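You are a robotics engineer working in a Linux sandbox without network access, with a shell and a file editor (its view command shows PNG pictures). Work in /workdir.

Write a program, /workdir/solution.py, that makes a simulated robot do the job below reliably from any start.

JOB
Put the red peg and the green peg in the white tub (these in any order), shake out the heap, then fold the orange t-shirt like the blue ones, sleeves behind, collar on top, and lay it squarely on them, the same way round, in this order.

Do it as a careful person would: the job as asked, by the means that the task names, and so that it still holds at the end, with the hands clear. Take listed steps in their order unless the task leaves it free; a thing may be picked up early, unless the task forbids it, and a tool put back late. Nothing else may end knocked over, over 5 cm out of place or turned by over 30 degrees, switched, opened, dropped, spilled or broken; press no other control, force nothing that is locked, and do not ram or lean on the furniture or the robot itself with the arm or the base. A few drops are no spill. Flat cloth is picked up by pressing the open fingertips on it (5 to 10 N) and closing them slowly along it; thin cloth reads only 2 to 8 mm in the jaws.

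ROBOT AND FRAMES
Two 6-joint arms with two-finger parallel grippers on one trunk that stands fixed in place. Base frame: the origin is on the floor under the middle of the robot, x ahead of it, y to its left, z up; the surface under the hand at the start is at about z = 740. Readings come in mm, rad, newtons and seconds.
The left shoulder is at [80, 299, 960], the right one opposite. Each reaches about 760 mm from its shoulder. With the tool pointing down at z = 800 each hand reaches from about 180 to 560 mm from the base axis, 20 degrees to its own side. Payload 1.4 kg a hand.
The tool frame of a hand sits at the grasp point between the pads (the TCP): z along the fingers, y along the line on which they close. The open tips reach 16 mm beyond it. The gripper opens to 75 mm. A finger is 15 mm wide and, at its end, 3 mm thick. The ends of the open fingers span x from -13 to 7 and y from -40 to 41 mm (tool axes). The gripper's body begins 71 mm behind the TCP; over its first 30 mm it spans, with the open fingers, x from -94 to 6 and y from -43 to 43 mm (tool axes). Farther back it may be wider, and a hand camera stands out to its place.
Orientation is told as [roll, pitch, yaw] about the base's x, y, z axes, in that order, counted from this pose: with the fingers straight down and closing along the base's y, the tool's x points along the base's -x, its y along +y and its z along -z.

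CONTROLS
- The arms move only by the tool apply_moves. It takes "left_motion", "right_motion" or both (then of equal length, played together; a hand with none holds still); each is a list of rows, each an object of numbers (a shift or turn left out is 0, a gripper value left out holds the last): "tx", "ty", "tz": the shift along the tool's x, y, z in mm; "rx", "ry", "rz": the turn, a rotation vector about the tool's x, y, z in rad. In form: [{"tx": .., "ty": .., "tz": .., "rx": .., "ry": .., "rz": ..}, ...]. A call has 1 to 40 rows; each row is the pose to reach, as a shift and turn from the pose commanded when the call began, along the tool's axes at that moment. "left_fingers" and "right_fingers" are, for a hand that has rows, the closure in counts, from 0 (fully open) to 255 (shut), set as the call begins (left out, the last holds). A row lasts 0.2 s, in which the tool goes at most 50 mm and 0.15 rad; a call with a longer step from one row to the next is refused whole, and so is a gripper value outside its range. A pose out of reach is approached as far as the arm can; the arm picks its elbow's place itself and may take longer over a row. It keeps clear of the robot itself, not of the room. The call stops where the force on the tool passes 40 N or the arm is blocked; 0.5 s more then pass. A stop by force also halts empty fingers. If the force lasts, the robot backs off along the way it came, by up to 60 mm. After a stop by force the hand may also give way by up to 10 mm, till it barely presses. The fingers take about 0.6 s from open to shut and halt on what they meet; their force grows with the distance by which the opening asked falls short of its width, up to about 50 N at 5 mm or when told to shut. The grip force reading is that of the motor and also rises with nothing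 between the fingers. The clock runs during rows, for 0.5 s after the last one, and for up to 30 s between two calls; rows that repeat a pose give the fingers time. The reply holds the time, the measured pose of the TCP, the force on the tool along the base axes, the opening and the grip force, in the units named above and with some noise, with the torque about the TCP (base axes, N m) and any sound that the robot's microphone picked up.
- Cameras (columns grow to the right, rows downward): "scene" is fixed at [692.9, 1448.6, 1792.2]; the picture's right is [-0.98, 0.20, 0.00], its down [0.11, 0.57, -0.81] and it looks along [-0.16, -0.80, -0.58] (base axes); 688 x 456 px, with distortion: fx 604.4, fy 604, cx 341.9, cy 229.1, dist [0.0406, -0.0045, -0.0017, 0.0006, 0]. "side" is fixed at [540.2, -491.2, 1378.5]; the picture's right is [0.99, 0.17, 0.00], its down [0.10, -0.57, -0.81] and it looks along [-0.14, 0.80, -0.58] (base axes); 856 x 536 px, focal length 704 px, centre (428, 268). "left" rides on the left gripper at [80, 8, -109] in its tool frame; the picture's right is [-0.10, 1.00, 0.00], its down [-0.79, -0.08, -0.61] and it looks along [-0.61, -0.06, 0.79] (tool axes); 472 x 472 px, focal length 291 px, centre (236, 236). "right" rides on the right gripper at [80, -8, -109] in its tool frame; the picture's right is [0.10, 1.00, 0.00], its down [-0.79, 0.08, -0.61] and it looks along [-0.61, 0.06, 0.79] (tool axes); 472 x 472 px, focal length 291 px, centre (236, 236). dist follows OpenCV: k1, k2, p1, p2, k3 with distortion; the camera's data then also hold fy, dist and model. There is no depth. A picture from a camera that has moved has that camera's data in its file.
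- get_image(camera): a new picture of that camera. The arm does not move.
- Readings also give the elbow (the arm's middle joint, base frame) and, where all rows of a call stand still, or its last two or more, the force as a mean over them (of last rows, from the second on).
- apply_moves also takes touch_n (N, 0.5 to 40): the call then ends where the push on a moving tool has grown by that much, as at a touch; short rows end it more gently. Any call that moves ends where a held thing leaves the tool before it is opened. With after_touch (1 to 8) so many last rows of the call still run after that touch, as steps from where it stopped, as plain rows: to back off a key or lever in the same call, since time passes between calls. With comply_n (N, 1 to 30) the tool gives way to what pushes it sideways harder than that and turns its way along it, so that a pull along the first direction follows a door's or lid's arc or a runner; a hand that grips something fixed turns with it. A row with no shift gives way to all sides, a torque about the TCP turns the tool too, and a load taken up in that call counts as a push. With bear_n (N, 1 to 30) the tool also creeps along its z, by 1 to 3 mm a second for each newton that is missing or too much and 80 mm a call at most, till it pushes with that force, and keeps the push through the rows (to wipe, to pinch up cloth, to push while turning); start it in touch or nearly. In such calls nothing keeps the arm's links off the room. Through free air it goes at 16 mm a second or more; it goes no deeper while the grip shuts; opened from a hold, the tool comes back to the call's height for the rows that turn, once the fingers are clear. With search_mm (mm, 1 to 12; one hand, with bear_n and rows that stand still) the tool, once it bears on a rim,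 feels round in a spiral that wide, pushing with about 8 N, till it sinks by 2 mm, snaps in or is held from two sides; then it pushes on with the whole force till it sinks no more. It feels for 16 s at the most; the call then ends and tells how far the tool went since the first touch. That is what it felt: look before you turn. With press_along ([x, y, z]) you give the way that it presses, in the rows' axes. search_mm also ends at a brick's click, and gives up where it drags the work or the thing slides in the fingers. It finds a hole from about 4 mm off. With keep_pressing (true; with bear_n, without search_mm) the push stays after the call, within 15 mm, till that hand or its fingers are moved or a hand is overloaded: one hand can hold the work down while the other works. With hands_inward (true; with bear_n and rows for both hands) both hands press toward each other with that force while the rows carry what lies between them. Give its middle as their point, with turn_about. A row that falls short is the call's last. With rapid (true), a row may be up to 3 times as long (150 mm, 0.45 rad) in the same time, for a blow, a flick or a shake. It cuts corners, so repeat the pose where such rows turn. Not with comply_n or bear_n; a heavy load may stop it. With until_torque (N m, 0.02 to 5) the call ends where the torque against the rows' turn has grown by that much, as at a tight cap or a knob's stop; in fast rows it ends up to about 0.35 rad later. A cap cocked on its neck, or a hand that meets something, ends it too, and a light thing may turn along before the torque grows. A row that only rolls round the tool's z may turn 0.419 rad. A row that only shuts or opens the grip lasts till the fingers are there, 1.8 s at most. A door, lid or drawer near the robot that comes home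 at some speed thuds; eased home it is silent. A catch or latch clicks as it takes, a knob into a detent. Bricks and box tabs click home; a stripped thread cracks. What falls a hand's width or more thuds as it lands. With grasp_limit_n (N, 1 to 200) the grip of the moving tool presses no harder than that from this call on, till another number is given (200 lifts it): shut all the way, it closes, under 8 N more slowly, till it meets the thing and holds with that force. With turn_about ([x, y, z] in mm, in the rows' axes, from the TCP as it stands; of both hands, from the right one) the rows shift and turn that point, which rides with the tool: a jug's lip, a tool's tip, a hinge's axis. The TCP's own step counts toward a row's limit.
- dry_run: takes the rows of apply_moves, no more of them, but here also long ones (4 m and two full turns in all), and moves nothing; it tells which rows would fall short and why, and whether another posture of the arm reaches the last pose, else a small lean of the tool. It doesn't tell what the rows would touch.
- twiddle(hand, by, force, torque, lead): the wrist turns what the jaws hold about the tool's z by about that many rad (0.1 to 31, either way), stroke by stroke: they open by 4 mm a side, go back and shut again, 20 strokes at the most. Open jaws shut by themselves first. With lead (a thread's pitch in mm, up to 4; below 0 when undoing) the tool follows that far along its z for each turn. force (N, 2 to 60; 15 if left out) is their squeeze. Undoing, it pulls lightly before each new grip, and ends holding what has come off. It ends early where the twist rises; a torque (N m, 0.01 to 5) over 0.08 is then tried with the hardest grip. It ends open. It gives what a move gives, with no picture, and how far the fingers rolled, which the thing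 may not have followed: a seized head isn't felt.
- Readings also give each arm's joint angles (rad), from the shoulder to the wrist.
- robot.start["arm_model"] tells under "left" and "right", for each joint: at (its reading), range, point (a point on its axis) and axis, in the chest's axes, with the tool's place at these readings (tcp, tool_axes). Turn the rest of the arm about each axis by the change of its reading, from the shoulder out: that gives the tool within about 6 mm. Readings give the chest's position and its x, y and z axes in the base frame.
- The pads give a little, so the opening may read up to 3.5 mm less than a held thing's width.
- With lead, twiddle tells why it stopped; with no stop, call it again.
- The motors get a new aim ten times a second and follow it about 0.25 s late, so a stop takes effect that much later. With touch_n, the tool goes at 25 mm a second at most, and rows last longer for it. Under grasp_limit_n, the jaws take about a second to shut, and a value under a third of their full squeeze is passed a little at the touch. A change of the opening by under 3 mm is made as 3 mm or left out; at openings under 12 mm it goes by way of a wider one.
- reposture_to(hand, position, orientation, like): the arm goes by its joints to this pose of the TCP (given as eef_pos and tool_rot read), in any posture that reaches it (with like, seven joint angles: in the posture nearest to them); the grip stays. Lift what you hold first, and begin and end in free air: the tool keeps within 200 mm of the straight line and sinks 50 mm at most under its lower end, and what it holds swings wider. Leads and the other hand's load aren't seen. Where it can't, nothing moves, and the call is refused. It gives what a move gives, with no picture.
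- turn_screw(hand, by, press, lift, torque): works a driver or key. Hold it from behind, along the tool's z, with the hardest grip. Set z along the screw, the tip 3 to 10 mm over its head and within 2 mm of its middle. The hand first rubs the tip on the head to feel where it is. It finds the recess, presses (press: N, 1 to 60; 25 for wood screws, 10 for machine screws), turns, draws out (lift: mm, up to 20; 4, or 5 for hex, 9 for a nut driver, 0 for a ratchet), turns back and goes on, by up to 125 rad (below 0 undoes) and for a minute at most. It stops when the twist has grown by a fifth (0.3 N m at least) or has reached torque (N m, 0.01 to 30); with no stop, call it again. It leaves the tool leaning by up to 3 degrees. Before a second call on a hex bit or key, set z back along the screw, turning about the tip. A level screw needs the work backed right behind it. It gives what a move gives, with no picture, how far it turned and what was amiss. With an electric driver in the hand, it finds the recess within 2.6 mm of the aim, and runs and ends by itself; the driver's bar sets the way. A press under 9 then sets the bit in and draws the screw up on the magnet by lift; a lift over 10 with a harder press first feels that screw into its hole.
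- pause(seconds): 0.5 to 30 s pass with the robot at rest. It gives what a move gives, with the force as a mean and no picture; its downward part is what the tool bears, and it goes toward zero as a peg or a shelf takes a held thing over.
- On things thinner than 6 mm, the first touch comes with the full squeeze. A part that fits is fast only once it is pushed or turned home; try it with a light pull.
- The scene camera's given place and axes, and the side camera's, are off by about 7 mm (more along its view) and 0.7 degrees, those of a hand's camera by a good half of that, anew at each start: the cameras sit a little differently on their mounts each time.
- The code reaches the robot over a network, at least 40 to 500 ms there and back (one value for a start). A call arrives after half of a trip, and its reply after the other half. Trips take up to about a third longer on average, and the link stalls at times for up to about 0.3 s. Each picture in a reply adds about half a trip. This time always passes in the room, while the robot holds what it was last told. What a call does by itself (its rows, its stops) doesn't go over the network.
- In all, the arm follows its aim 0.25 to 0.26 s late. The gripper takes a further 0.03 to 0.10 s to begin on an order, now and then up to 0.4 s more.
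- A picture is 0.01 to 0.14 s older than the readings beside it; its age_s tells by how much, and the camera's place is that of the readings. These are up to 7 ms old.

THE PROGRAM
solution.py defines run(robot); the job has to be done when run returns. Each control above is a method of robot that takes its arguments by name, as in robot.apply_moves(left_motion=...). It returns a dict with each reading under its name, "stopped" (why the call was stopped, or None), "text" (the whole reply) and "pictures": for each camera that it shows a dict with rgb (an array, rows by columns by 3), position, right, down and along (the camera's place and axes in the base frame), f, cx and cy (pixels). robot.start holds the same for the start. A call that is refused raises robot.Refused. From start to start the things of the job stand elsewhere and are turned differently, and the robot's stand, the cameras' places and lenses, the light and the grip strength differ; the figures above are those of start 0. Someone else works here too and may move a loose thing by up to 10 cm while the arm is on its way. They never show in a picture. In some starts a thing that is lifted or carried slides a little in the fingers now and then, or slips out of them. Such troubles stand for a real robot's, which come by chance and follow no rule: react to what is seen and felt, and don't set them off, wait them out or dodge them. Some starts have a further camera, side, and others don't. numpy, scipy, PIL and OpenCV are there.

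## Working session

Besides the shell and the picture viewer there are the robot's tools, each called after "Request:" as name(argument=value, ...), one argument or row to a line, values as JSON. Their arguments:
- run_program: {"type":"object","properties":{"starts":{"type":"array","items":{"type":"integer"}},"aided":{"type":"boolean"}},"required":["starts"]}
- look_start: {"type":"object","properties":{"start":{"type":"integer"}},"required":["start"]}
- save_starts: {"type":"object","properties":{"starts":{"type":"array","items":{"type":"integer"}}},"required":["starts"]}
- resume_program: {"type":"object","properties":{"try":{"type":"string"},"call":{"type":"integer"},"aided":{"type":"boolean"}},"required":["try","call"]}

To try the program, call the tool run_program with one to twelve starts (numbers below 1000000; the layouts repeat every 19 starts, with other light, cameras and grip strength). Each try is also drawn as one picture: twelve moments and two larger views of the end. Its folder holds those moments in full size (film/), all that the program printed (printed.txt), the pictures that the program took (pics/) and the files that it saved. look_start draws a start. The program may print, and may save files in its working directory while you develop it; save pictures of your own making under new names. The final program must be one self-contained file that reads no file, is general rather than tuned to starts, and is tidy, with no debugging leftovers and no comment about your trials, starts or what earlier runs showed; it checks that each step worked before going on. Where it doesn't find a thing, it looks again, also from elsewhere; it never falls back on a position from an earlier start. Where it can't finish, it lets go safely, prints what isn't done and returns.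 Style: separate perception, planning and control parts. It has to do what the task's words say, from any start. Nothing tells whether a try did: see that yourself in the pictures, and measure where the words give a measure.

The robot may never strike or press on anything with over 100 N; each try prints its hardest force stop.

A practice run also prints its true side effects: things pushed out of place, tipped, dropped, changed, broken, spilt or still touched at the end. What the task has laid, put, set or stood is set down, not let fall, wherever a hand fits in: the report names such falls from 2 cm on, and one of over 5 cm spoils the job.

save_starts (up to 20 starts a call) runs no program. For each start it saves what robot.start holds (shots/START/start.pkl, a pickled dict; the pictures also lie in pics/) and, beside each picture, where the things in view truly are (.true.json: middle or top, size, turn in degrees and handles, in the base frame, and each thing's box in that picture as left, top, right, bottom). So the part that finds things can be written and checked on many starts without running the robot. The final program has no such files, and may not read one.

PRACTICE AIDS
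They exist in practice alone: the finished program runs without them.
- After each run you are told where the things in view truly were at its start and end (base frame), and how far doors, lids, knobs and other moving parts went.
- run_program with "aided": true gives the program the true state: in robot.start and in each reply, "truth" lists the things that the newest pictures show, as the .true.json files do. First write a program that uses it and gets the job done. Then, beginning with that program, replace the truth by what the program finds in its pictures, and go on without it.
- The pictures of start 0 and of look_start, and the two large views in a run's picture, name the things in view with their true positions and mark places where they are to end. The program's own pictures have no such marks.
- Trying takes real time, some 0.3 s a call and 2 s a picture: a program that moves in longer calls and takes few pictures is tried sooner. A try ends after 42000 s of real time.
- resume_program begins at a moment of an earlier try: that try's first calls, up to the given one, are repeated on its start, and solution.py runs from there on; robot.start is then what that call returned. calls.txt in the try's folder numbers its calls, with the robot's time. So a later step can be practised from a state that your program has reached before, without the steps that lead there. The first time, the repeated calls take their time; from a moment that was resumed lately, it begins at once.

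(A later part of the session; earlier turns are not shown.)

```bash
cd /workdir; cat src/d_calib.py src/e_things.py src/f_cloth.py
```

```text
# ---------------------------------------------------------------- perception: where the hands truly are
FULL_OPENING = 75.0
TIP = vec(1.0, 0.0, 14.5)
SEEN_TIP, SEEN_TIP_SPAN = vec(6.0, 0.0, 14.5), 78.6
CAMERA_PLACE = {"left": vec(80.8, 6.9, -109.6), "right": vec(80.9, -7.9, -109.2)}
CAMERA_AXES = {hand: Rotation.from_matrix([[-0.0976 * s, 0.9952, 0.0], [-0.7868, -0.0772 * s, -0.6124],
                                           [-0.6094, -0.0596 * s, 0.7906]]).as_matrix() for hand, s in SIDE.items()}


class ArmModel:
    """What lies between an arm's readings and its true pose: joint offsets, a shift and the camera's seat."""

    def __init__(self, hand):
        self.hand = hand
        self.offsets = np.zeros(6)
        self.shift = np.zeros(3)
        self.camera_place = CAMERA_PLACE[hand]
        self.hidden = None

    def pose(self, q):
        tcp, axes = forward(self.hand, q + self.offsets)
        return tcp + self.shift + axes @ TIP, axes

    def slopes(self, q):
        """How far the fingertips go for each joint's turn."""
        points = self.pose(q[..., None, :] + np.vstack([np.zeros(6), 1e-5 * np.eye(6)]))[0]
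        return (points[..., 1:, :] - points[..., :1, :]) * 1e5

    def joints(self, tip, axes):
        return inverse(self.hand, tip - self.shift - axes @ TIP, axes) - self.offsets

    def camera_pose(self, q):
        tcp, axes = forward(self.hand, q + self.offsets)
        return tcp + self.shift + axes @ self.camera_place, CAMERA_AXES[self.hand] @ np.swapaxes(axes, -1, -2)

    def view(self, picture, q):
        view = View(self.hand, picture)
        axes = view.axes.T @ CAMERA_AXES[self.hand]
        exact = inverse(self.hand, view.position - axes @ CAMERA_PLACE[self.hand], axes)
        view.joints = exact if np.abs(exact - q).max() < 0.2 else q
        self.correct(view)
        return view

    def correct(self, view, play=0.0):
        view.position, view.axes = self.camera_pose(view.joints + play)
        if self.hidden is not None:
            view.hidden = self.hidden

    def hidden_at(self, opening):
        """What the gripper hides at an opening: the open fingers, smeared inward."""
        hidden = self.hidden.copy()
        for share in np.linspace(0, 1 - opening / FULL_OPENING, 13)[1:] if opening < FULL_OPENING - 2 else ():
            for side, half in ((1, np.s_[:, :236]), (-1, np.s_[:, 236:])):
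                shear = np.array([[1, 0.25 * side * share, 26 * side * share], [0, 1, -8 * share]])
                hidden[half] |= cv2.warpAffine(self.hidden[half].astype(np.uint8), shear, hidden[half].shape[::-1]) > 0
        return hidden

    def find_fingers(self, views):
        """The open fingers are what stays dark in all pictures; their tips tell where the camera sits."""
        light = np.percentile([view.rgb.max(-1) for view in views], 75, axis=0)
        level = (np.median(light[170:260, 200:270]) + np.percentile(light[230:300, 90:380], 12)) / 2
        dark = grow(shrink(light < level, 1), 1)
        dark[:165] = False
        dark[345:] = True
        dark = np.maximum.accumulate(blobs(dark)[0], axis=0)
        self.hidden = grow(dark, 3)
        tips = []
        for column in (110, 270):
            finger = pixels_of(dark[:, column:column + 90])
            top = finger[:, 1].min()
            tips.append((finger[finger[:, 1] <= top + 2, 0].mean() + column, top))
        rays = views[0].local_rays(tips) @ CAMERA_AXES[self.hand]
        rays /= rays[:, 2:]
        place = SEEN_TIP - rays.mean(0) * SEEN_TIP_SPAN / (rays[1, 1] - rays[0, 1])
        if np.linalg.norm(place - CAMERA_PLACE[self.hand]) < 22:
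            self.camera_place = place


class Grid:
    """A level raster seen from above: rows run toward the robot, columns to its right."""

    def __init__(self, x_range, y_range, step, z):
        self.step, self.corner = step, vec(x_range[1], y_range[1])
        x, y = np.meshgrid(np.arange(x_range[1], x_range[0], -step), np.arange(y_range[1], y_range[0], -step),
                           indexing="ij")
        self.points = np.stack([x, y, np.full(x.shape, z)], -1).astype(np.float32)
        self.shape = x.shape

    def to_table(self, pixels):
        return self.corner - np.asarray(pixels, float)[..., ::-1] * self.step

    def to_pixels(self, places):
        return ((self.corner - np.asarray(places, float)[..., :2]) / self.step)[..., ::-1]

    def fill(self, polygon):
        mask = np.zeros(self.shape, np.uint8)
        return cv2.fillPoly(mask, [np.round(self.to_pixels(polygon) * 16).astype(np.int32)], 1, shift=4) > 0

    def read(self, image, places):
        pixels = self.to_pixels(places)
        return ndimage.map_coordinates(np.asarray(image, np.float32), [pixels[..., 1], pixels[..., 0]],
                                       order=1, mode="nearest")


def outline_of(mask):
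    contours = cv2.findContours(mask.astype(np.uint8), cv2.RETR_EXTERNAL, cv2.CHAIN_APPROX_NONE)[0]
    return max(contours, key=cv2.contourArea)[:, 0].astype(float)


def whole_things(view, mask, z, areas):
    """Convex outlines, on the level z, of the parts of a mask that show whole and have an area in the range."""
    rim = grow(view.hidden, 2)
    rim[:2] = rim[-2:] = rim[:, :2] = rim[:, -2:] = True
    found = []
    for part in blobs(shrink(grow(mask, 2), 2) & ~view.hidden, 15):
        hull = cv2.convexHull(view.on_level(outline_of(part), z)[:, :2].astype(np.float32))[:, 0]
        x, y = hull.mean(0)
        if not (part & rim).any() and areas[0] < cv2.contourArea(hull) < areas[1] and 170 < x < 760 and abs(y) < 620:
            found.append(hull)
    return found


class Calibration:
    """Fits both arm models so that all hand pictures agree, first on the things, then on the table's grain."""

    OFFSET_SPREAD = vec(0.004, 0.003, 0.003, 0.06, 0.06, 0.06)
    PLAY_SPREAD = vec(0.003, 0.0015, 0.0015, 0.003, 0.003, 0.003)
    TIP_SPREAD = 6.0
    PATCH = 20

    def __init__(self, models, views):
        self.models, self.views = models, views
        self.play = np.zeros((len(views), 6))
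        self.grid = Grid((150, 820), (-560, 450), 2.0, TABLE_Z)

    def run(self):
        """Returns the share of grain patches that agree in the end."""
        for hand, model in self.models.items():
            model.find_fingers([view for view in self.views if view.camera == hand])
        self.place_views()
        things = []
        for _ in range(2):
            things = self.thing_pairs()
            self.adjust(things)
        agree = 0.0
        for reach in (14, 7, 4):
            grain = self.grain_pairs(reach)
            errors = self.adjust(things + grain)[len(things):]
            agree = float(np.mean(errors < 2.0)) if grain else 0.0
        return agree

    def place_views(self):
        for view, play in zip(self.views, self.play):
            self.models[view.camera].correct(view, play)

    def ray(self, index, point):
        return self.views[index].axes @ (point - self.views[index].position)

    def thing_pairs(self):
        seen = {}
        for index, view in enumerate(self.views):
            colours = view.colours()
            heap = grow(shrink((colours.orange | colours.yellow) & (colours.light > 50), 2), 2)
            kinds = ((colours.red, 10, (500, 4000), 3), (colours.green, 10, (500, 4000), 3),
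                     (heap, 35, (15e3, 9e4), 12), (colours.blue, 32, (3e4, 9e4), 8))
            for kind, (mask, height, areas, spread) in enumerate(kinds):
                for hull in whole_things(view, mask, TABLE_Z + height, areas)[:1]:
                    point = vec(*cv2.minAreaRect(hull)[0], TABLE_Z + height)
                    seen.setdefault((kind, point[2], spread), []).append((index, self.ray(index, point)))
        return [(a, b, ray_a, ray_b, z, np.eye(2) / (spread * np.sqrt(len(sights))))
                for (_, z, spread), sights in seen.items() for a, ray_a in sights for b, ray_b in sights if a < b]

    def grain(self, view):
        colours, points = view.colours(), self.grid.points
        bare = shrink(grow(colours.wood, 1) & ~view.hidden & (colours.light < 250), 5)
        away = points - view.position
        sharp = (away ** 2).sum(-1) / np.abs(away[..., 2]) < 4.0 * view.focal[0]
        weight = ((view.sample(bare, points) > 0.99) & sharp).astype(np.float32)

        def smooth(image, along, across):
            spread = {"ksize": (0, 0), "sigmaX": along, "sigmaY": across}
            return cv2.GaussianBlur(image * weight, **spread) / (cv2.GaussianBlur(weight, **spread) + 1e-4)

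        shade = view.sample(np.log(view.rgb.mean(-1) + 5), points)
        detail = smooth(shade, 1.5, 1.0) - smooth(shade, 7, 7)
        return np.clip(detail - 0.8 * smooth(detail, 10, 0.3), -0.025, 0.025) * weight, weight > 0

    def grain_pairs(self, reach):
        grains = [self.grain(view) for view in self.views]
        half, wide = self.PATCH, self.PATCH + reach
        pairs = []
        for row in range(wide, self.grid.shape[0] - wide, 28):
            for col in range(wide, self.grid.shape[1] - wide, 28):
                patch = np.s_[row - half:row + half + 1, col - half:col + half + 1]
                window = np.s_[row - wide:row + wide + 1, col - wide:col + wide + 1]
                seeing = [i for i, (_, valid) in enumerate(grains) if valid[patch].mean() > 0.8]
                for a, b in itertools.combinations(seeing, 2):
                    peak = self.peak(cv2.matchTemplate(grains[b][0][window], grains[a][0][patch], cv2.TM_CCORR_NORMED))
                    if peak:
                        point = self.grid.points[row, col]
                        match = point - self.grid.step * vec(*(peak[0] - reach), 0)
                        pairs.append((a, b, self.ray(a, point), self.ray(b, match), TABLE_Z, peak[1]))
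        return pairs

    @staticmethod
    def peak(scores):
        """The place of a clear best score, and a weight matrix from how sharp it is."""
        _, best, _, (j, i) = cv2.minMaxLoc(scores)
        if best < 0.55 or min(i, j) == 0 or max(i, j) == len(scores) - 1:
            return None
        s = scores[i - 1:i + 2, j - 1:j + 2].astype(float)
        mixed = (s[0, 2] + s[2, 0] - s[0, 0] - s[2, 2]) / 4
        curve = np.array([[2 * best - s[0, 1] - s[2, 1], mixed], [mixed, 2 * best - s[1, 0] - s[1, 2]]])
        if np.linalg.det(curve) < 1e-7:
            return None
        place = vec(i, j) + np.linalg.solve(curve, vec(s[2, 1] - s[0, 1], s[1, 2] - s[1, 0]) / 2)
        return place, np.linalg.cholesky(curve / (1.02 - best)).T

    def adjust(self, pairs):
        """Robust least squares over the models and each picture's joint play; returns each pair's error."""
        if not pairs:
            return np.zeros(0)
        first, second, rays_a, rays_b, levels, weights = (np.array(column) for column in zip(*pairs))
        size = 18 + self.play.size
        for _ in range(8):
            poses = [self.nudged_poses(index) for index in range(len(self.views))]
            places, frames = np.array([p for p, _ in poses]), np.array([a for _, a in poses])
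            a, height_a = self.landing(places[first], frames[first], rays_a, levels)
            b, height_b = self.landing(places[second], frames[second], rays_b, levels)
            height = height_a[:, :1] + height_b[:, :1]
            # Misses are scaled by the cameras' height, or shrinking the whole scene would lessen them.
            by_a = (a - b[:, :1]) * (height / (height_a + height_b[:, :1]))[..., None] @ weights.transpose(0, 2, 1)
            by_b = (a[:, :1] - b) * (height / (height_a[:, :1] + height_b))[..., None] @ weights.transpose(0, 2, 1)
            miss = by_a[:, 0]
            errors = np.linalg.norm(miss, axis=1)
            scaled = errors / max(2 * np.percentile(errors, 35), 1.0)
            trust = 1 / np.sqrt(1 + scaled ** 2) / (1 + (scaled / 4) ** 2)
            slopes = np.zeros((len(pairs), size, 2))
            each = np.arange(len(pairs))[:, None]
            start = np.array([9 * HANDS.index(view.camera) for view in self.views])
            for index, nudged in ((first, by_a), (second, by_b)):
                slope = (nudged[:, 1:] - nudged[:, :1]) * 1e5 * trust[:, None, None]
                slopes[each, start[index, None] + np.arange(9)] += slope
                slopes[each, 18 + 6 * index[:, None] + np.arange(6)] += slope[:, :6]
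            prior_slopes, prior_miss = self.priors(size)
            slopes = np.vstack([slopes.transpose(0, 2, 1).reshape(-1, size), prior_slopes])
            miss = np.r_[(miss * trust[:, None]).ravel(), prior_miss]
            step = -np.linalg.solve(slopes.T @ slopes, slopes.T @ miss)
            for model, change in zip(self.models.values(), step[:18].reshape(2, 9)):
                model.offsets, model.shift = model.offsets + change[:6], model.shift + change[6:]
            self.play += step[18:].reshape(-1, 6)
        self.place_views()
        return errors

    def nudged_poses(self, index):
        view = self.views[index]
        nudges = np.vstack([np.zeros(9), 1e-5 * np.eye(9)])
        places, frames = self.models[view.camera].camera_pose(view.joints + self.play[index] + nudges[:, :6])
        return places + nudges[:, 6:], frames

    @staticmethod
    def landing(places, frames, rays, levels):
        ways = np.einsum("mi,mnij->mnj", rays, frames)
        heights = places[..., 2] - levels[:, None]
        return places[..., :2] - ways[..., :2] * (heights / ways[..., 2])[..., None], heights

    def priors(self, size):
        slopes, miss = np.zeros((size, size)), np.zeros(size)
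        for at, (hand, model) in zip((0, 9), self.models.items()):
            slopes[at:at + 6, at:at + 6] = np.diag(1 / self.OFFSET_SPREAD)
            miss[at:at + 6] = model.offsets / self.OFFSET_SPREAD
            working = vec(420, 230 * SIDE[hand], 850)
            q = inverse(hand, working, TOOL_DOWN) + model.offsets
            tcp = forward(hand, q)[0]
            lever = (forward(hand, q + 1e-5 * np.eye(6))[0] - tcp).T * 1e5
            slopes[at + 6:at + 9, at:at + 9] = np.c_[lever, np.eye(3)] / self.TIP_SPREAD
            miss[at + 6:at + 9] = (tcp + model.shift - working) / self.TIP_SPREAD
        slopes[18:, 18:] = np.diag(np.tile(1 / self.PLAY_SPREAD, len(self.views)))
        miss[18:] = (self.play / self.PLAY_SPREAD).ravel()
        return slopes, miss


# ---------------------------------------------------------------- perception: pegs, tub and pile
TUB_RADIUS, TUB_HEIGHT, TUB_FLOOR = 60.0, 45.0, 4.0


def find_peg(views, colour):
    """The middle and heading of a peg, from the picture that shows it nearest."""
    found = []
    for view in views:
        for hull in whole_things(view, getattr(view.colours(), colour), TABLE_Z + 9, (600, 4500)):
            m = cv2.moments(hull)
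            heading = np.arctan2(2 * m["mu11"], m["mu20"] - m["mu02"]) / 2
            frame = rot(2, heading)[:2, :2]
            low, high = (hull @ frame).min(0), (hull @ frame).max(0)
            if 55 < high[0] - low[0] < 115 and high[1] - low[1] < 52:
                middle = frame @ (low + high) / 2
                found.append((np.linalg.norm(view.position - vec(*middle, TABLE_Z)), Spot(middle, heading)))
    return min(found, key=lambda entry: entry[0])[1] if found else None


def find_tub(views):
    """The middle of the white disc that has table around it, from the picture that shows it best."""
    grid = Grid((200, 780), (-100, 680), 2.0, TABLE_Z + TUB_HEIGHT)
    radius = np.hypot(*np.mgrid[-38:39, -38:39]) * grid.step
    inside, ring = radius < TUB_RADIUS, (radius > TUB_RADIUS) & (radius < TUB_RADIUS + 14)

    def share(mask, kernel):
        return cv2.filter2D(mask, -1, (kernel / kernel.sum()).astype(np.float32), borderType=cv2.BORDER_CONSTANT)

    best, middle = 0.0, None
    for view in views:
        colours, free = view.colours(), ~view.hidden
        pale = (colours.grey & (colours.light > 70)) | grow(colours.red | colours.green, 2)
        seen, white, wood = (view.sample(mask & free, grid.points) for mask in (free, pale, colours.wood & ~pale))
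        shown = share(seen, inside)
        filled = share(white, inside) / (shown + 0.02)
        framed = share(wood, ring) / (share(seen, ring) + 0.02)
        score = (2 * filled + framed) * ((shown > 0.55) & (filled > 0.7) & (framed > 0.45))
        if score.max() > best:
            _, best, _, pixel = cv2.minMaxLoc(score)
            middle = grid.to_table(pixel)
    return middle


# ---------------------------------------------------------------- perception: the orange t-shirt
class Cloth:
    """The shirt from above. A place counts as covered where no picture shows anything else there."""

    def __init__(self, views, z=TABLE_Z + 5):
        self.views = views
        self.grid = grid = Grid((120, 900), (-600, 500), 2.0, z)
        shown, bare, self.printed = np.zeros((3, *grid.shape), bool)
        for view in views:
            colours = view.colours()
            fabric = colours.orange | colours.yellow
            layers = np.dstack([fabric, ~fabric & (colours.light > 25), colours.yellow]) & ~view.hidden[..., None]
            layers = view.sample(layers, grid.points) > 0.5
            shown, bare, self.printed = shown | layers[..., 0], bare | layers[..., 1], self.printed | layers[..., 2]
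        parts = blobs(shrink(grow(shrink(shown & ~bare, 1), 3), 2), 1000)
        if not parts:
            raise Trouble("the orange t-shirt is not in view")
        self.outline = grid.to_table(outline_of(parts[0]))
        self.mask = grid.fill(self.outline)
        self.area = self.mask.sum() * grid.step ** 2
        self.places = grid.to_table(pixels_of(self.mask))
        self.middle = self.places.mean(0)

    def tip_at(self, place, inset=12.0):
        """Where to pinch the part that sticks out at a place on the outline; the heading points outward."""
        outward = unit(place - self.places[np.linalg.norm(self.places - place, axis=1) < 45].mean(0))
        return Spot(place - inset * outward, heading_of(outward))

    def farthest_from(self, place):
        return self.outline[np.linalg.norm(self.outline - place[:2], axis=1).argmax()]
```

```bash
cd /workdir; cat src/m_paths.py src/r_rig.py
```

```text
# ---------------------------------------------------------------- planning: postures and paths
KEEP_OUT = np.array([[[-100, -442, 858], [217, 442, 920]], [[-100, -45, 858], [45, 45, 2000]],
                     [[880, -2000, 0], [2000, 2000, 2500]], [[550, -2000, 1480], [2000, 2000, 2500]]], float)
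HAND_CORNERS = np.array([[x, side * y, z] for x, y, z in ((-94, 43, -71), (-15, 62, -55), (108, 25, -98))
                         for side in (-1, 1)], float)
ARM_GAP = 8.0
LEANS = np.radians(np.arange(-60.0, 111.0, 6.0))
ROW_TIME, ROW_SHIFT, ROW_TURN, RAPID_LOAD = 0.2, 49.0, 0.147, 2.75
QUICK, STEADY, GENTLE = 450.0, 250.0, 110.0


class Trouble(Exception):
    """A step could not be planned or did not go as planned."""


class Goal:
    """A place for the fingertips. The jaws close along the heading jaw, within slack, and at most tilt off level."""

    def __init__(self, point, jaw, slack=0.0, tilt=0.0, offset=(0, 0, 0), floor=TABLE_Z):
        self.point, self.jaw, self.slack, self.tilt = vec(*point), jaw, slack, tilt
        self.offset, self.floor = vec(*offset), floor


def room_gap(hand, q):
    """The least distance from the arm to the trunk, the wall and the shelf."""
    centres, radii = hull_spheres(hand, q)
    centres = centres[..., 4:, None, :]
    outside = np.maximum(np.maximum(KEEP_OUT[:, 0] - centres, centres - KEEP_OUT[:, 1]), 0)
    return (np.linalg.norm(outside, axis=-1).min(-1) - radii[4:]).min(-1)


def lowest_corner(model, q):
    tip, axes = model.pose(q)
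    return tip[..., 2] + (axes[..., 2, :] @ (HAND_CORNERS - TIP).T).min(-1)


def natural_jaw(hand, point):
    return heading_of(vec(*point[:2]) - BASE[hand][:2]) + np.pi / 2


def spread_over(limit, step):
    return np.linspace(-limit, limit, 2 * int(np.ceil(limit / step)) + 1)


def postures(model, goal, flip):
    """Postures that reach a goal, with costs that favour upright ones with room around them."""
    choices = np.meshgrid(spread_over(goal.slack, 0.16), LEANS, spread_over(goal.tilt, 0.2))
    slack, lean, tilt = (values.ravel() for values in choices)
    axes = attitude(goal.jaw + flip + slack, lean, tilt)
    q = model.joints(goal.point - axes @ goal.offset, axes)
    room = joint_room(q)
    cost = 2 * slack ** 2 + 0.6 * lean ** 2 + 1.5 * tilt ** 2 + 8 * np.maximum(0.12 - room, 0) ** 2
    q, cost = q[room > 0.025], cost[room > 0.025]
    gap = np.minimum(room_gap(model.hand, q), room_gap(model.hand, q + model.offsets))
    gap = np.minimum(gap, lowest_corner(model, q) - min(goal.floor, goal.point[2]))
    cost += (np.maximum(16 - gap, 0) / 25) ** 2
    return q[gap > 3], cost[gap > 3]


def true_gap(models, left, right):
    """The gap between the arms, as they read and as they truly stand."""
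    return np.minimum(arm_gap(left, right), arm_gap(left + models["left"].offsets, right + models["right"].offsets))


def best_pair(models, choices, before):
    """The cheapest pair of postures in which, and on the way to which, the arms stay clear of each other."""
    kept = {}
    for hand, (q, cost) in choices.items():
        cost = cost if before is None else cost + 0.25 * ((q - before[hand])[:, 3:] ** 2).sum(1)
        order = np.argsort(cost)[:130]
        kept[hand] = q[order], cost[order]
    (left, left_cost), (right, right_cost) = kept["left"], kept["right"]
    total = left_cost[:, None] + right_cost
    for some in np.split(np.argsort(total, axis=None), [12, 200, 1000, 3000, 6000])[:5]:
        i, j = np.divmod(some, max(len(right), 1))
        clear = np.flatnonzero(arm_gap(left[i], right[j]) > ARM_GAP)[:150]
        for share in (1.0,) if before is None else (1.0, 0.67, 0.33):
            pair = [q if before is None else before[hand] + share * (q - before[hand])
                    for hand, q in zip(HANDS, (left[i[clear]], right[j[clear]]))]
            clear = clear[true_gap(models, *pair) > ARM_GAP * (1 if share == 1 else 0.4)]
        if len(clear):
            return {"left": left[i[clear[0]]], "right": right[j[clear[0]]]}, total.flat[some[clear[0]]]
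    return None, np.inf


def plan(models, start, goals, holding=False):
    """Postures for each hand's goals, and their cost. Either jaw may lead, unless the hands are holding."""
    flips = {hand: (0.0, np.pi) for hand in goals}
    for hand in goals if holding else ():
        flips[hand] = (np.pi * (models[hand].pose(start[hand])[1][:2, 1] @ toward(goals[hand][0].jaw) < 0),)
    known = functools.cache(lambda hand, index, flip: postures(models[hand], goals[hand][index], flip))
    count = min(len(own) for own in goals.values())
    best, least = None, np.inf
    for choice in itertools.product(*flips.values()):
        pairs, total = [start if holding else None], 0.0
        while len(pairs) <= count and total < least:
            choices = {hand: (start[hand][None], np.zeros(1)) for hand in HANDS}
            choices.update({hand: known(hand, len(pairs) - 1, flip) for hand, flip in zip(flips, choice)})
            pair, cost = best_pair(models, choices, pairs[-1])
            pairs, total = pairs + [pair], total + cost / count
        if total < least:
            best, least = {hand: np.array([pair[hand] for pair in pairs[1:]]) for hand in goals}, total
    return best, least


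def part_of(steps, start, stop=None):
    return {hand: q[start:stop] for hand, q in steps.items()}


def row_load(hand, q):
    """The longest step between rows, as a share of what a plain row may take."""
    tcp, axes = forward(hand, q)
    turns = rotvec_of(np.swapaxes(axes[:-1], -1, -2) @ axes[1:])
    return max(np.linalg.norm(np.diff(tcp, axis=0), axis=1).max() / ROW_SHIFT,
               np.linalg.norm(turns, axis=1).max() / ROW_TURN)


class Path:
    """Joint angles of both arms, row by row, and the rows in which a hand presses down."""

    def __init__(self, models, start):
        self.models = models
        self.rows = {hand: np.array([start[hand]]) for hand in HANDS}
        self.presses = {hand: {} for hand in HANDS}

    def through(self, steps, speed, straight=True, ease=True):
        """Goes on through the postures; with straight, the fingertips keep to the lines between them."""
        count = max(len(q) for q in steps.values())
        keys = {hand: np.vstack([rows[-1], steps.get(hand, [rows[-1]] * count)]) for hand, rows in self.rows.items()}
        tips = {hand: self.models[hand].pose(q)[0] for hand, q in keys.items()}
        legs = np.max([np.maximum(np.linalg.norm(np.diff(tips[hand], axis=0), axis=1),
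                                  speed / 1.8 * np.abs(np.diff(keys[hand], axis=0)).max(1)) for hand in HANDS], 0)
        marks = np.r_[0, np.cumsum(legs + 1e-3)]
        for number in itertools.count(int(np.ceil(marks[-1] / speed / ROW_TIME))):
            time = np.linspace(0, 1, number + 1)
            way = marks[-1] * (time - ease * 0.1 * np.sin(2 * np.pi * time))
            rows = {hand: blend(way, marks, keys[hand]) for hand in HANDS}
            if straight:
                rows.update({hand: self.bent(hand, rows[hand], blend(way, marks, tips[hand])) for hand in steps})
            if number > 80 or all(row_load(hand, q) < RAPID_LOAD for hand, q in rows.items()):
                self.rows = {hand: np.vstack([self.rows[hand], q[1:]]) for hand, q in rows.items()}
                return self

    def bent(self, hand, q, tips):
        """The postures, changed a little so that the fingertips are at the given points."""
        ease = vec(1, 1, 1, 0.3, 0.3, 0)
        low, high = np.minimum(JOINT_LOW + 0.02, q.min(0)), np.maximum(JOINT_HIGH - 0.02, q.max(0))
        for _ in range(5):
            slopes = self.models[hand].slopes(q) * ease[:, None]
            miss = tips - self.models[hand].pose(q)[0]
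            pull = np.linalg.solve(np.swapaxes(slopes, 1, 2) @ slopes + 300 * np.eye(3), miss[..., None])
            q = np.clip(q + ease * (slopes @ pull)[..., 0], low, high)
        return q

    def wait(self, number):
        self.rows = {hand: np.vstack([rows] + [rows[-1]] * number) for hand, rows in self.rows.items()}
        return self

    def press(self, hands, newtons, number):
        """Stays in place and presses. The push grows a little, as still rows would wait for the fingers."""
        for hand in hands:
            self.presses[hand].update({len(self.rows[hand]) + i: newtons + 0.1 * (i + 1) for i in range(number)})
        return self.wait(number)

    def clearance(self, since):
        """How much nearer than wanted the rows come to the room, the table or each other; zero when clear."""
        rows = {hand: q[since:] for hand, q in self.rows.items()}
        gaps = [(true_gap(self.models, rows["left"], rows["right"]), 12)]
        for hand, q in rows.items():
            model = self.models[hand]
            height = np.minimum(model.pose(q)[0][:, 2], lowest_corner(model, q)) - TABLE_Z
            gaps += [(room_gap(hand, q), 10), (height, 60)]
        return sum(min(gap.min() - min(wanted, gap[0] - 2, gap[-1] - 2), 0) for gap, wanted in gaps)

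    def travel(self, steps, speed=QUICK):
        """Goes to the first of the postures through free air, by the first way that is clear."""
        before = self.rows
        here = {hand: rows[-1] for hand, rows in before.items()}
        there = {hand: q[0] for hand, q in steps.items()}
        ways = [[there]] + [[{hand: there[hand]}, there] for hand in there if len(there) == 2]
        for back, apart in ((0.3, 0.0), (0.6, 0.0), (0.5, 0.5)):
            raised = [{hand: vec(q[hand][0] - apart, max(q[hand][1] - back, -0.6), *q[hand][2:]) for hand in there}
                      for q in (here, there)]
            ways.append([*raised, there])
        tried = []
        for way, straight in itertools.product(ways, (False, True)):
            self.rows = before
            self.through({hand: [stop.get(hand, here[hand]) for stop in way] for hand in there}, speed, straight)
            tried.append((self.clearance(len(before["left"]) - 1), self.rows))
            if tried[-1][0] == 0:
                return self
        clearance, self.rows = max(tried, key=lambda entry: entry[0])
        if clearance < -12:
            raise Trouble("no clear way for the arms")
        return self


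# ---------------------------------------------------------------- control: the robot
JOINT_STIFFNESS = vec(80e3, 80e3, 80e3, 10e3, 10e3, 10e3)
JOINT_STICKING = vec(0.0035, 0.009, 0.008, 0.006, 0.007, 0.006)
JOINT_BIAS = vec(0.0, 0.004, -0.002, 0.0, 0.0, 0.0)


class Rig:
    """Plays paths and takes pictures, keeping track of what each arm was last told."""

    def __init__(self, robot):
        self.robot = robot
        self.reading = robot.start
        self.models = {hand: ArmModel(hand) for hand in HANDS}
        self.lead = {hand: np.zeros(6) for hand in HANDS}
        self.aim, self.told, self.unsure = {}, {}, set()
        self.lose_track(HANDS)

    def joints(self, hand):
        return np.delete(self.reading[f"{hand}_joint angles"], 2)

    def tip(self, hand):
        return self.models[hand].pose(self.joints(hand))[0]

    def aimed_tip(self, hand):
        return self.models[hand].pose(self.aim[hand])[0]

    def jaw(self, hand):
        return heading_of(self.models[hand].pose(self.aim[hand])[1][:, 1])

    def width(self, hand):
        return self.reading[f"{hand}_width"]

    def force(self, hand):
        return vec(*self.reading[f"{hand}_force"])

    def path(self):
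        return Path(self.models, self.aim)

    def plan(self, goals, holding=False):
        steps, _ = plan(self.models, self.aim, goals, holding)
        if steps is None:
            raise Trouble("a place is out of reach")
        return steps

    def orders(self, hand, path):
        """The joint angles to ask for: ahead of the path by what friction and the pressing take."""
        rows, lead = path.rows[hand], self.lead[hand]
        orders = [self.told[hand]]
        for index in range(1, len(rows)):
            lead[:] = np.clip(lead + 2 * (rows[index] - rows[index - 1]), -JOINT_STICKING, JOINT_STICKING)
            order = rows[index] + lead + JOINT_BIAS
            if index in path.presses[hand]:
                order -= path.presses[hand][index] * self.models[hand].slopes(rows[index])[:, 2] / JOINT_STIFFNESS
            orders.append(np.clip(order, JOINT_LOW, JOINT_HIGH))
        return np.array(orders)

    def play(self, path, openings=None, **options):
        """Plays a path, setting the openings (mm) as it begins."""
        openings = openings or {}
        hands = [hand for hand, rows in path.rows.items() if hand in openings or np.ptp(rows, axis=0).max() > 1e-6]
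        orders = {hand: self.orders(hand, path) for hand in hands}
        for first in range(0, len(path.rows["left"]) - 1 if hands else 0, 40):
            order = dict(options)
            for hand in hands:
                q = orders[hand][first:first + 41]
                tcp, axes = forward(hand, q)
                steps = np.c_[(tcp[1:] - tcp[0]) @ axes[0], rotvec_of(axes[0].T @ axes[1:])]
                order[f"{hand}_motion"] = [dict(zip(("tx", "ty", "tz", "rx", "ry", "rz"), row)) for row in steps.tolist()]
                if hand in openings:
                    order[f"{hand}_fingers"] = round(255 * (1 - min(openings[hand] / FULL_OPENING, 1)))
                if row_load(hand, q) > 1:
                    order["rapid"] = True
            try:
                self.reading = self.robot.apply_moves(**order)
            except self.robot.Refused as refusal:
                raise Trouble(f"a move was refused: {refusal}") from refusal
            stopped = self.reading["stopped"]
            if stopped or "short by" in self.reading["text"]:
                self.lose_track(hands)
                raise Trouble(stopped or "a move fell short")
            self.aim.update({hand: path.rows[hand][first:first + 41][-1] for hand in hands})
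            self.told.update({hand: orders[hand][first:first + 41][-1] for hand in hands})

    def lose_track(self, hands):
        for hand in hands:
            self.aim[hand] = self.told[hand] = self.joints(hand)
        self.unsure.update(hands)

    def settle(self, hands=HANDS):
        """In free air, gives an arm its aim anew as an absolute pose where a stop has left it in doubt."""
        for hand in sorted(self.unsure.intersection(hands)):
            tcp, axes = forward(hand, self.told[hand])
            angles = Rotation.from_matrix(axes @ TOOL_DOWN).as_euler("xyz")
            try:
                self.reading = self.robot.reposture_to(hand=hand, position=tcp.tolist(), orientation=angles.tolist(),
                                                       like=np.insert(self.told[hand], 2, 0).tolist())
                self.unsure.discard(hand)
            except self.robot.Refused:
                self.lose_track([hand])

    def travel(self, steps, openings=None, speed=QUICK):
        self.play(self.path().travel(steps, speed), openings)
        self.settle(steps)

    def shifted(self, shifts):
        """Postures with the fingertips shifted from their aim."""
        steps = {}
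        for hand, shift in shifts.items():
            tip, axes = self.models[hand].pose(self.aim[hand])
            q = self.models[hand].joints(tip + shift, axes)
            steps[hand] = q[None] if joint_room(q) > 0.02 else self.path().bent(hand, self.aim[hand][None], tip + shift)
        return steps

    def grip(self, openings, rows=1, newtons=0.0, **options):
        self.play(self.path().press(openings, newtons, rows), openings, **options)

    def look(self, camera):
        picture = self.robot.get_image(camera=camera)["pictures"][camera]
        if camera not in HANDS:
            view = View(camera, picture)
        else:
            view = self.models[camera].view(picture, self.joints(camera))
            if self.models[camera].hidden is not None:
                view.hidden = self.models[camera].hidden_at(self.width(camera))
        for hand in HANDS:
            if hand != camera:
                view.hide(*hull_spheres(hand, self.joints(hand) + self.models[hand].offsets))
        return view
```

```bash
cd /workdir; cat src/s_job.py dev/e4.py dev/tap.py dev/c1.py dev/v1.py
```

```text
# ---------------------------------------------------------------- control: looking around, and the pegs
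OVERVIEW = vec(0.8, -0.44, 1.48, 1.4, 1.9, -1.9)
CALIBRATION_POSTURES = np.array([[0.35, 0.24, 1.44, 1.46, 1.57, 0.0], [0.54, -0.02, 2.19, 0.57, 1.72, 0.34],
                                 [0.23, 0.02, 1.25, 1.48, 1.28, 0.46], [0.39, 0.06, 1.17, 1.44, 1.47, -0.19],
                                 [0.4, 0.39, 1.28, 1.47, 1.57, -1.17], [0.55, -0.1, 1.37, 1.42, 1.75, -0.71],
                                 OVERVIEW])
OPEN = {hand: FULL_OPENING for hand in HANDS}


class Lookout:
    """Moves the hand cameras to where they see."""

    def __init__(self, rig):
        self.rig = rig

    def calibrate(self):
        rig = self.rig
        views = [rig.models[hand].view(rig.robot.start["pictures"][hand], rig.joints(hand)) for hand in HANDS]
        for postures_seen in (CALIBRATION_POSTURES, CALIBRATION_POSTURES - vec(0.15, 0, 0, 0, 0, 0)):
            for q in postures_seen:
                rig.play(rig.path().travel({hand: [q] for hand in HANDS}).wait(1), OPEN)
                rig.settle()
                views += [rig.look(hand) for hand in HANDS]
            if Calibration(rig.models, views).run() > 0.8:
                break

    def overview(self, hands=HANDS):
        self.rig.travel({hand: [OVERVIEW] for hand in hands}, {hand: FULL_OPENING for hand in hands})
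        return [self.rig.look(hand) for hand in hands]

    def look_at(self, hand, place, distance):
        offset = CAMERA_PLACE[hand] + distance * vec(-0.29, 0, 0.957) - TIP
        goal = Goal((*place, TABLE_Z), natural_jaw(hand, place), offset=offset)
        self.rig.travel(self.rig.plan({hand: [goal]}, slack=1.5))
        return self.rig.look(hand)

    def search(self, finder, what, hand):
        """Runs a finder on one view after another until it finds its thing."""
        looks = [lambda: self.overview([hand]), lambda: self.overview([OTHER[hand]])]
        looks += [lambda x=x, y=y: [self.look_at(hand, (x, y * SIDE[hand]), 380)]
                  for x, y in ((500, 380), (500, 200), (350, 300))]
        looks += [lambda: [self.rig.look("scene")]]
        for look in looks:
            found = finder(look())
            if found is not None:
                return found
        raise Trouble(f"the {what} was not found")


class PegWork:
    """Sets the pegs down side by side in the tub."""

    HAND = "left"
    HOVER_Z, GRASP_Z = TABLE_Z + 85, TABLE_Z + 4
    OPENING, SLOT = 42.0, 14.0

    def __init__(self, rig, lookout):
        self.rig, self.lookout = rig, lookout

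    def stow(self, colour):
        """One look, and one try where needed. Returns whether the peg was seen in the tub."""
        tub = self.lookout.search(find_tub, "tub", self.HAND)
        view = self.lookout.look_at(self.HAND, tub, 330)
        closer = find_tub([view])
        tub = tub if closer is None else closer
        inside = {name: peg for name in ("red", "green") for peg in [find_peg([view], name)]
                  if peg is not None and np.linalg.norm(peg.middle - tub) < TUB_RADIUS - 8}
        if colour in inside:
            return True
        peg = find_peg([view], colour)
        self.pick(colour, peg or self.lookout.search(lambda views: find_peg(views, colour), f"{colour} peg", self.HAND))
        self.place(tub, next(iter(inside.values()), None))
        return False

    def pick(self, colour, peg):
        rig, hand = self.rig, self.HAND
        for _ in range(4):
            jaw = peg.heading + np.pi / 2
            steps = rig.plan({hand: [Goal((*peg.middle, z), jaw, 0.17) for z in (self.HOVER_Z, self.GRASP_Z)]}, 0.7)
            rig.travel(steps, {hand: self.OPENING})
            before, peg = peg, find_peg([rig.look(hand)], colour)
            if peg is None:
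                raise Trouble(f"the {colour} peg is no longer there")
            if np.linalg.norm(peg.middle - before.middle) < 8 and abs(np.sin(peg.heading - before.heading)) < 0.2:
                break
        down = rig.path().bent(hand, steps[hand][1:], vec(*peg.middle, self.GRASP_Z))
        rig.play(rig.path().through({hand: down}, GENTLE))
        self.level_with(self.GRASP_Z)
        rig.grip({hand: 0}, rows=5, grasp_limit_n=20)
        if not 6 < rig.width(hand) < 32:
            rig.grip({hand: self.OPENING})
            raise Trouble(f"the {colour} peg was missed")
        rig.play(rig.path().through(rig.shifted({hand: 80 * UP}), STEADY))

    def place(self, tub, neighbour):
        rig, hand = self.rig, self.HAND
        jaw = natural_jaw(hand, tub)
        if neighbour is not None:
            jaw = neighbour.heading + np.pi / 2
            jaw += np.pi * (toward(jaw) @ (neighbour.middle - tub) > 0)
        for distance in (270, 400, 480):
            seen = find_tub([self.lookout.look_at(hand, tub, distance)])
            if seen is not None:
                break
        else:
            raise Trouble("the tub is no longer there")
        slot = seen + self.SLOT * toward(jaw)
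        rest = self.GRASP_Z + TUB_FLOOR
        steps = rig.plan({hand: [Goal((*slot, z), jaw, 0.17) for z in (self.HOVER_Z, rest)]}, 0.7)
        rig.play(rig.path().travel(steps, STEADY).wait(1).through(part_of(steps, 1), GENTLE))
        self.level_with(rest)
        rig.grip({hand: rig.width(hand) + 12}, grasp_limit_n=200)
        rig.play(rig.path().through(part_of(steps, 0, 1), GENTLE))

    def level_with(self, z):
        """Makes up for the soft joints where they have left the fingertips too high."""
        high = self.rig.tip(self.HAND)[2] - z
        if high > 2:
            self.rig.play(self.rig.path().through(self.rig.shifted({self.HAND: -min(high, 7) * UP}), GENTLE))

class Exp:
    def __init__(s,robot):
        s.tap=Tap(robot); s.rig=Rig(s.tap); s.look=Lookout(s.rig); s.pegs=PegWork(s.rig,s.look); s.n=start_no()
        s.across=s.n%2; s.slow=(s.n//2)%2; s.fling=(s.n//4)%3
    def tag(s,t): s.tap.keep('tag',t)
    def truth(s):
        t=[t for t in s.tap.truth if 'orange' in t['name']]
        return np.array(t[0]['own_corners']+[t[0]['neck']]) if t else np.zeros((5,3))
    def held(s,what,hands):
        K=s.truth(); s.tap.note(what,*[(h,s.rig.width(h),np.linalg.norm(K-s.rig.tip(h),axis=1).round().astype(int).tolist()) for h in hands],'span',round(np.linalg.norm(s.rig.tip('left')-s.rig.tip('right'))))
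    def pinch(s,spots,across=None):
        rig=s.rig; across=s.across if across is None else across
        goals={h:[Goal((*(p.middle-across*14*toward(p.heading)),TABLE_Z+z),p.heading+across*np.pi/2) for z in (95,2)] for h,p in spots.items()}
        steps=rig.plan(goals,1.25)
        rig.play(rig.path().travel(steps).through(part_of(steps,1),STEADY).press(spots,6,1),{h:70 if across else 56 for h in spots})
        z=[rig.tip(h)[2] for h in spots]
        rig.grip({h:0 for h in spots},rows=4 if s.slow else 2,newtons=7,**({'grasp_limit_n':45} if s.slow else {}))
        s.tap.note('pinch',np.array(z),*[(h,(rig.tip(h)-goals[h][1].point).round(1).tolist(),rig.width(h),rig.force(h)[2].item()) for h in spots])
    def shake(s,path,steps,low):
        for _ in range(2):
            for k in (low,steps): path.through(part_of(k,-1),2000,ease=False)
        return path
    def hang(s,h):
        rig=s.rig; y=s.y; d=SIDE[h]; t=rig.tip(h)
        P=[(t[0]*.7+120,t[1]*.7,1050),(420,y,1330),(420,y,1225),(380,y-d*150,1290),(370,y+d*290,830)]
        steps=rig.plan({h:[Goal(p,natural_jaw(h,p)) for p in P]},0.5)
        path=rig.path().through(part_of(steps,0,2),QUICK)
        s.shake(path,part_of(steps,0,2),part_of(steps,0,3)); rig.play(path)
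        s.tag('hang'); rig.look(OTHER[h]); rig.look('scene'); s.held('hang',[h])
        rig.play(rig.path().through(part_of(steps,3,4),STEADY).through(part_of(steps,4),330))
        s.tag('trail'); c=Cloth([rig.look(OTHER[h])]); s.held('trail',[h])
        far=c.farthest_from(vec(370,y+d*450)); s.length=np.linalg.norm(vec(*far,TABLE_Z)-rig.tip(h)); s.tap.note('length',round(s.length))
        return c.tip_at(far)
    def release(s,hands):
        rig=s.rig; rig.grip({h:30 for h in hands})
        rig.play(rig.path().through(rig.shifted({h:70*UP for h in hands}),STEADY).travel({h:[OVERVIEW] for h in hands}),{h:75 for h in hands}); rig.settle(hands)
    def spread(s,span,drop,name):
        rig=s.rig; y=s.y
        def keys(P,tilt=0.5): return rig.plan({h:[Goal((x,y+SIDE[h]*w/2,z),np.pi/2,tilt) for x,w,z in P] for h in HANDS},0.25)
        top=min(TABLE_Z+drop+170,1300)
        up=keys([(430,span*0.8,1050),(470,span+20,top),(470,span+10,top-105)])
        path=rig.path().through(part_of(up,0,2),350); s.shake(path,part_of(up,0,2),up); rig.play(path)
        s.tag('held '+name); rig.look('scene'); s.held('spread',HANDS); s.tap.note('asked',round(span+20),rig.force('left'),rig.force('right'))
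        w=np.linalg.norm(rig.tip('left')-rig.tip('right'))
        lay=keys([(690,w,TABLE_Z+drop+40),(500,w,TABLE_Z+0.45*drop),(380,w,TABLE_Z+70),(285,w-5,TABLE_Z+18)],0.17)
        path=rig.path()
        if s.fling==0: path.through(part_of(lay,0,1),STEADY).through(part_of(lay,1),STEADY)
        elif s.fling==1: path.through(part_of(lay,0,1),QUICK).through(part_of(lay,1),QUICK)
        else: path.through(keys([(380,w,TABLE_Z+drop+40)]),QUICK).through(part_of(lay,0,1),700,ease=False).through(part_of(lay,1,3),700,ease=False).through(part_of(lay,3),STEADY)
        rig.play(path); s.ends=[rig.tip(h)[:2] for h in HANDS]; s.release(HANDS)
        s.tag('laid '+name); c=Cloth([rig.look(h) for h in HANDS]); s.tap.note('laid',name,round(c.area/100),[t['lies_open'] for t in s.tap.truth if 'orange' in t['name']]); return c
    def both(s,c,a,b,across=None):
        a,b=sorted([a,b],key=lambda p:-p[1]); near=lambda p:c.outline[np.linalg.norm(c.outline-p[:2],axis=1).argmin()]
        s.pinch({'left':c.tip_at(near(a)),'right':c.tip_at(near(b))},across)
    def go(s):
        rig=s.rig; tap=s.tap
        s.look.calibrate(); keep_models(tap,rig)
        for colour in ('red','green'):
            for k in range(3):
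                try:
                    if s.pegs.stow(colour): tap.note(colour,'in'); break
                except Trouble as t:
                    tap.note('trouble',t); rig.play(rig.path().through(rig.shifted({'left':70*UP}),STEADY))
        s.tag('heap'); c=Cloth(s.look.overview()); s.y=c.middle[1]+10
        near=c.outline[c.outline[:,0]<c.middle[0]]; h='right'
        s.pinch({h:c.tip_at(near[np.linalg.norm(near-c.middle,axis=1).argmax()])})
        for k in range(2):
            spot=s.hang(h); s.pinch({OTHER[h]:spot})
            if k==0: s.release([h]); h=OTHER[h]
        c=s.spread(min(s.length,600),360,'diagonal')
        a,b=s.ends; p3=c.outline[c.outline[:,0].argmax()]
        far=c.outline[(c.outline@unit(vec(-.4,1 if np.linalg.norm(a-p3)>np.linalg.norm(b-p3) else -1))).argmax()]
        K=s.truth(); tap.note('chosen',np.linalg.norm(K[:,:2]-p3,axis=1).round(),np.linalg.norm(K[:,:2]-far,axis=1).round())
        s.both(c,p3,far); c=s.spread(490,420,'sleeves')
        K=s.truth(); s.both(c,K[0],K[1]); c=s.spread(300,450,'hem')
        s.tag('close')
        for h in HANDS:
            s.look.look_at(h,c.middle+(-40,SIDE[h]*60),450); s.look.overview([h])
        tap.note('end')
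def run(robot):
    e=Exp(robot)
    try: e.go()
    except Exception:
        e.tap.note(traceback.format_exc()); print('EXC')


import pickle, time as _time, traceback, os
class Tap:
    """dev only: logs every call"""
    def __init__(s, robot):
        s._r=robot; s.start=robot.start; s.Refused=robot.Refused; s.f=open('log2.pkl','wb'); s.t=open('notes.txt','w'); s.n=0; s.clock=robot.start['clock']; s.t0=_time.time(); s.truth=robot.start.get('truth')
        s.put('start',{},robot.start)
    def put(s,name,kw,r):
        r=dict(r); r['pictures']={c:{k:v for k,v in p.items() if k!='rgb'} for c,p in (r.get('pictures') or {}).items()}
        pickle.dump((name,kw,r,_time.time()-s.t0,_time.process_time()),s.f); s.f.flush()
    def note(s,*a):
        with np.printoptions(precision=2,suppress=True,linewidth=200):
            print('[%d %.0fs %.0fm]'%(s.n,s.clock,(_time.time()-s.t0)/60),*a,file=s.t,flush=True)
    def keep(s,tag,obj):
        pickle.dump(('keep',{'tag':tag},{'obj':obj},_time.time()-s.t0,_time.process_time()),s.f); s.f.flush()
    def __getattr__(s,name):
        fn=getattr(s._r,name)
        def call(**kw):
            s.n+=1
            try: r=fn(**kw)
            except s.Refused as e:
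                s.put(name,kw,{'refused':str(e)}); s.note('REFUSED',name,str(e)[:200]); raise
            s.clock=r.get('clock',s.clock); s.truth=r.get('truth') or s.truth
            if r.get('stopped'): s.note('STOP',r['stopped'])
            for line in r['text'].split('\n'):
                if 'short by' in line and name!='dry_run': s.note(line[:250])
            s.put(name,kw,r); return r
        return call
def keep_models(tap,rig): tap.keep('models',{h:dict(m.__dict__) for h,m in rig.models.items()})
def start_no(): return int(os.getcwd().split('start')[-1].split('_')[0])
import glob,pickle,json,sys,os,time
for f in sorted(glob.glob('/workdir/src/*.py')): exec(compile(open(f).read(),f,'exec'))
sys.path.insert(0,'/workdir/dev');from mont import mont
np.set_printoptions(precision=2,suppress=True,linewidth=200,legacy='1.25')
class Run:
    def __init__(s,name):
        s.name=name;s.dir=f'/workdir/runs/{name}';s.log=[];s.kept={};s.pics=[];s.calls=[]
        f=open(s.dir+'/log2.pkl','rb')
        while True:
            try: s.log.append(pickle.load(f))
            except Exception: break
        files={c:sorted(glob.glob(f'{s.dir}/pics/*_{c}.png')) for c in ('left','right','scene','side')}
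        s.models={h:ArmModel(h) for h in HANDS};state=None;tag=None
        for name,kw,r,t,cpu in s.log:
            if name=='keep':
                s.kept.setdefault(kw['tag'],[]).append(r['obj']); tag=r['obj'] if kw['tag']=='tag' else tag
                if kw['tag']=='models':
                    for h in HANDS: s.models[h].__dict__.update(r['obj'][h])
                continue
            s.calls.append((name,kw,r,t,cpu))
            if 'left_eef_pos' in r: state=r
            for c,p in r.get('pictures',{}).items():
                s.pics.append(dict(p,cam=c,file=files[c].pop(0) if files[c] else None,state=state,truth=r.get('truth'),call=len(s.calls)-1,tag=tag))
    def view(s,p):
        p=dict(p,rgb=cv2.imread(p['file'])[...,::-1].copy());c=p['cam']
        if c not in HANDS: return View(c,p)
        v=s.models[c].view(p,np.delete(p['state'][c+'_joint angles'],2))
        v.hidden=s.models[c].hidden_at(p['state'][c+'_width']);o=OTHER[c]
        v.hide(*hull_spheres(o,np.delete(p['state'][o+'_joint angles'],2)+s.models[o].offsets))
        return v
def runs(prefix): return [Run(os.path.basename(d)) for d in sorted(glob.glob(f'/workdir/runs/{prefix}_start*'),key=lambda d:int(d.split('start')[-1].split('_')[0]))]
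def save(im,name='a'): cv2.imwrite(f'/workdir/view/{name}.png',im)
exec(open('/workdir/dev/c1.py').read())
def keys_of(p):
    t=[t for t in (p.get('truth') or []) if 'orange' in t['name']]
    return np.array(t[0]['own_corners']+[t[0]['neck']]) if t else None
def ortho(r,p,g,marks=True):
    v=r.view(p);im=v.sample(v.rgb,g.points)[...,::-1].astype(np.uint8).copy();K=keys_of(p)
    if K is not None and marks:
        for k,n in zip(K,('h','H','s','S','n')):
            q=g.to_pixels(k).astype(int).tolist();cv2.circle(im,q,3,(255,255,255),-1);cv2.putText(im,n,(q[0]+4,q[1]),0,0.5,(255,255,255),1)
    return im
if __name__=='__main__':
    ims=[];lab=[];g=Grid((150,780),(-315,315),1.5,745)
    for n in sys.argv[1:]:
        r=Run(n);last=None
        for p in r.pics:
            t=p['tag']
            if t and (t=='trail' or t.startswith('laid') and t!=last): ims.append(ortho(r,p,g));lab.append(n[9:]+' '+t)
            last=t
    save(mont(ims,5,390,390,lab))
```

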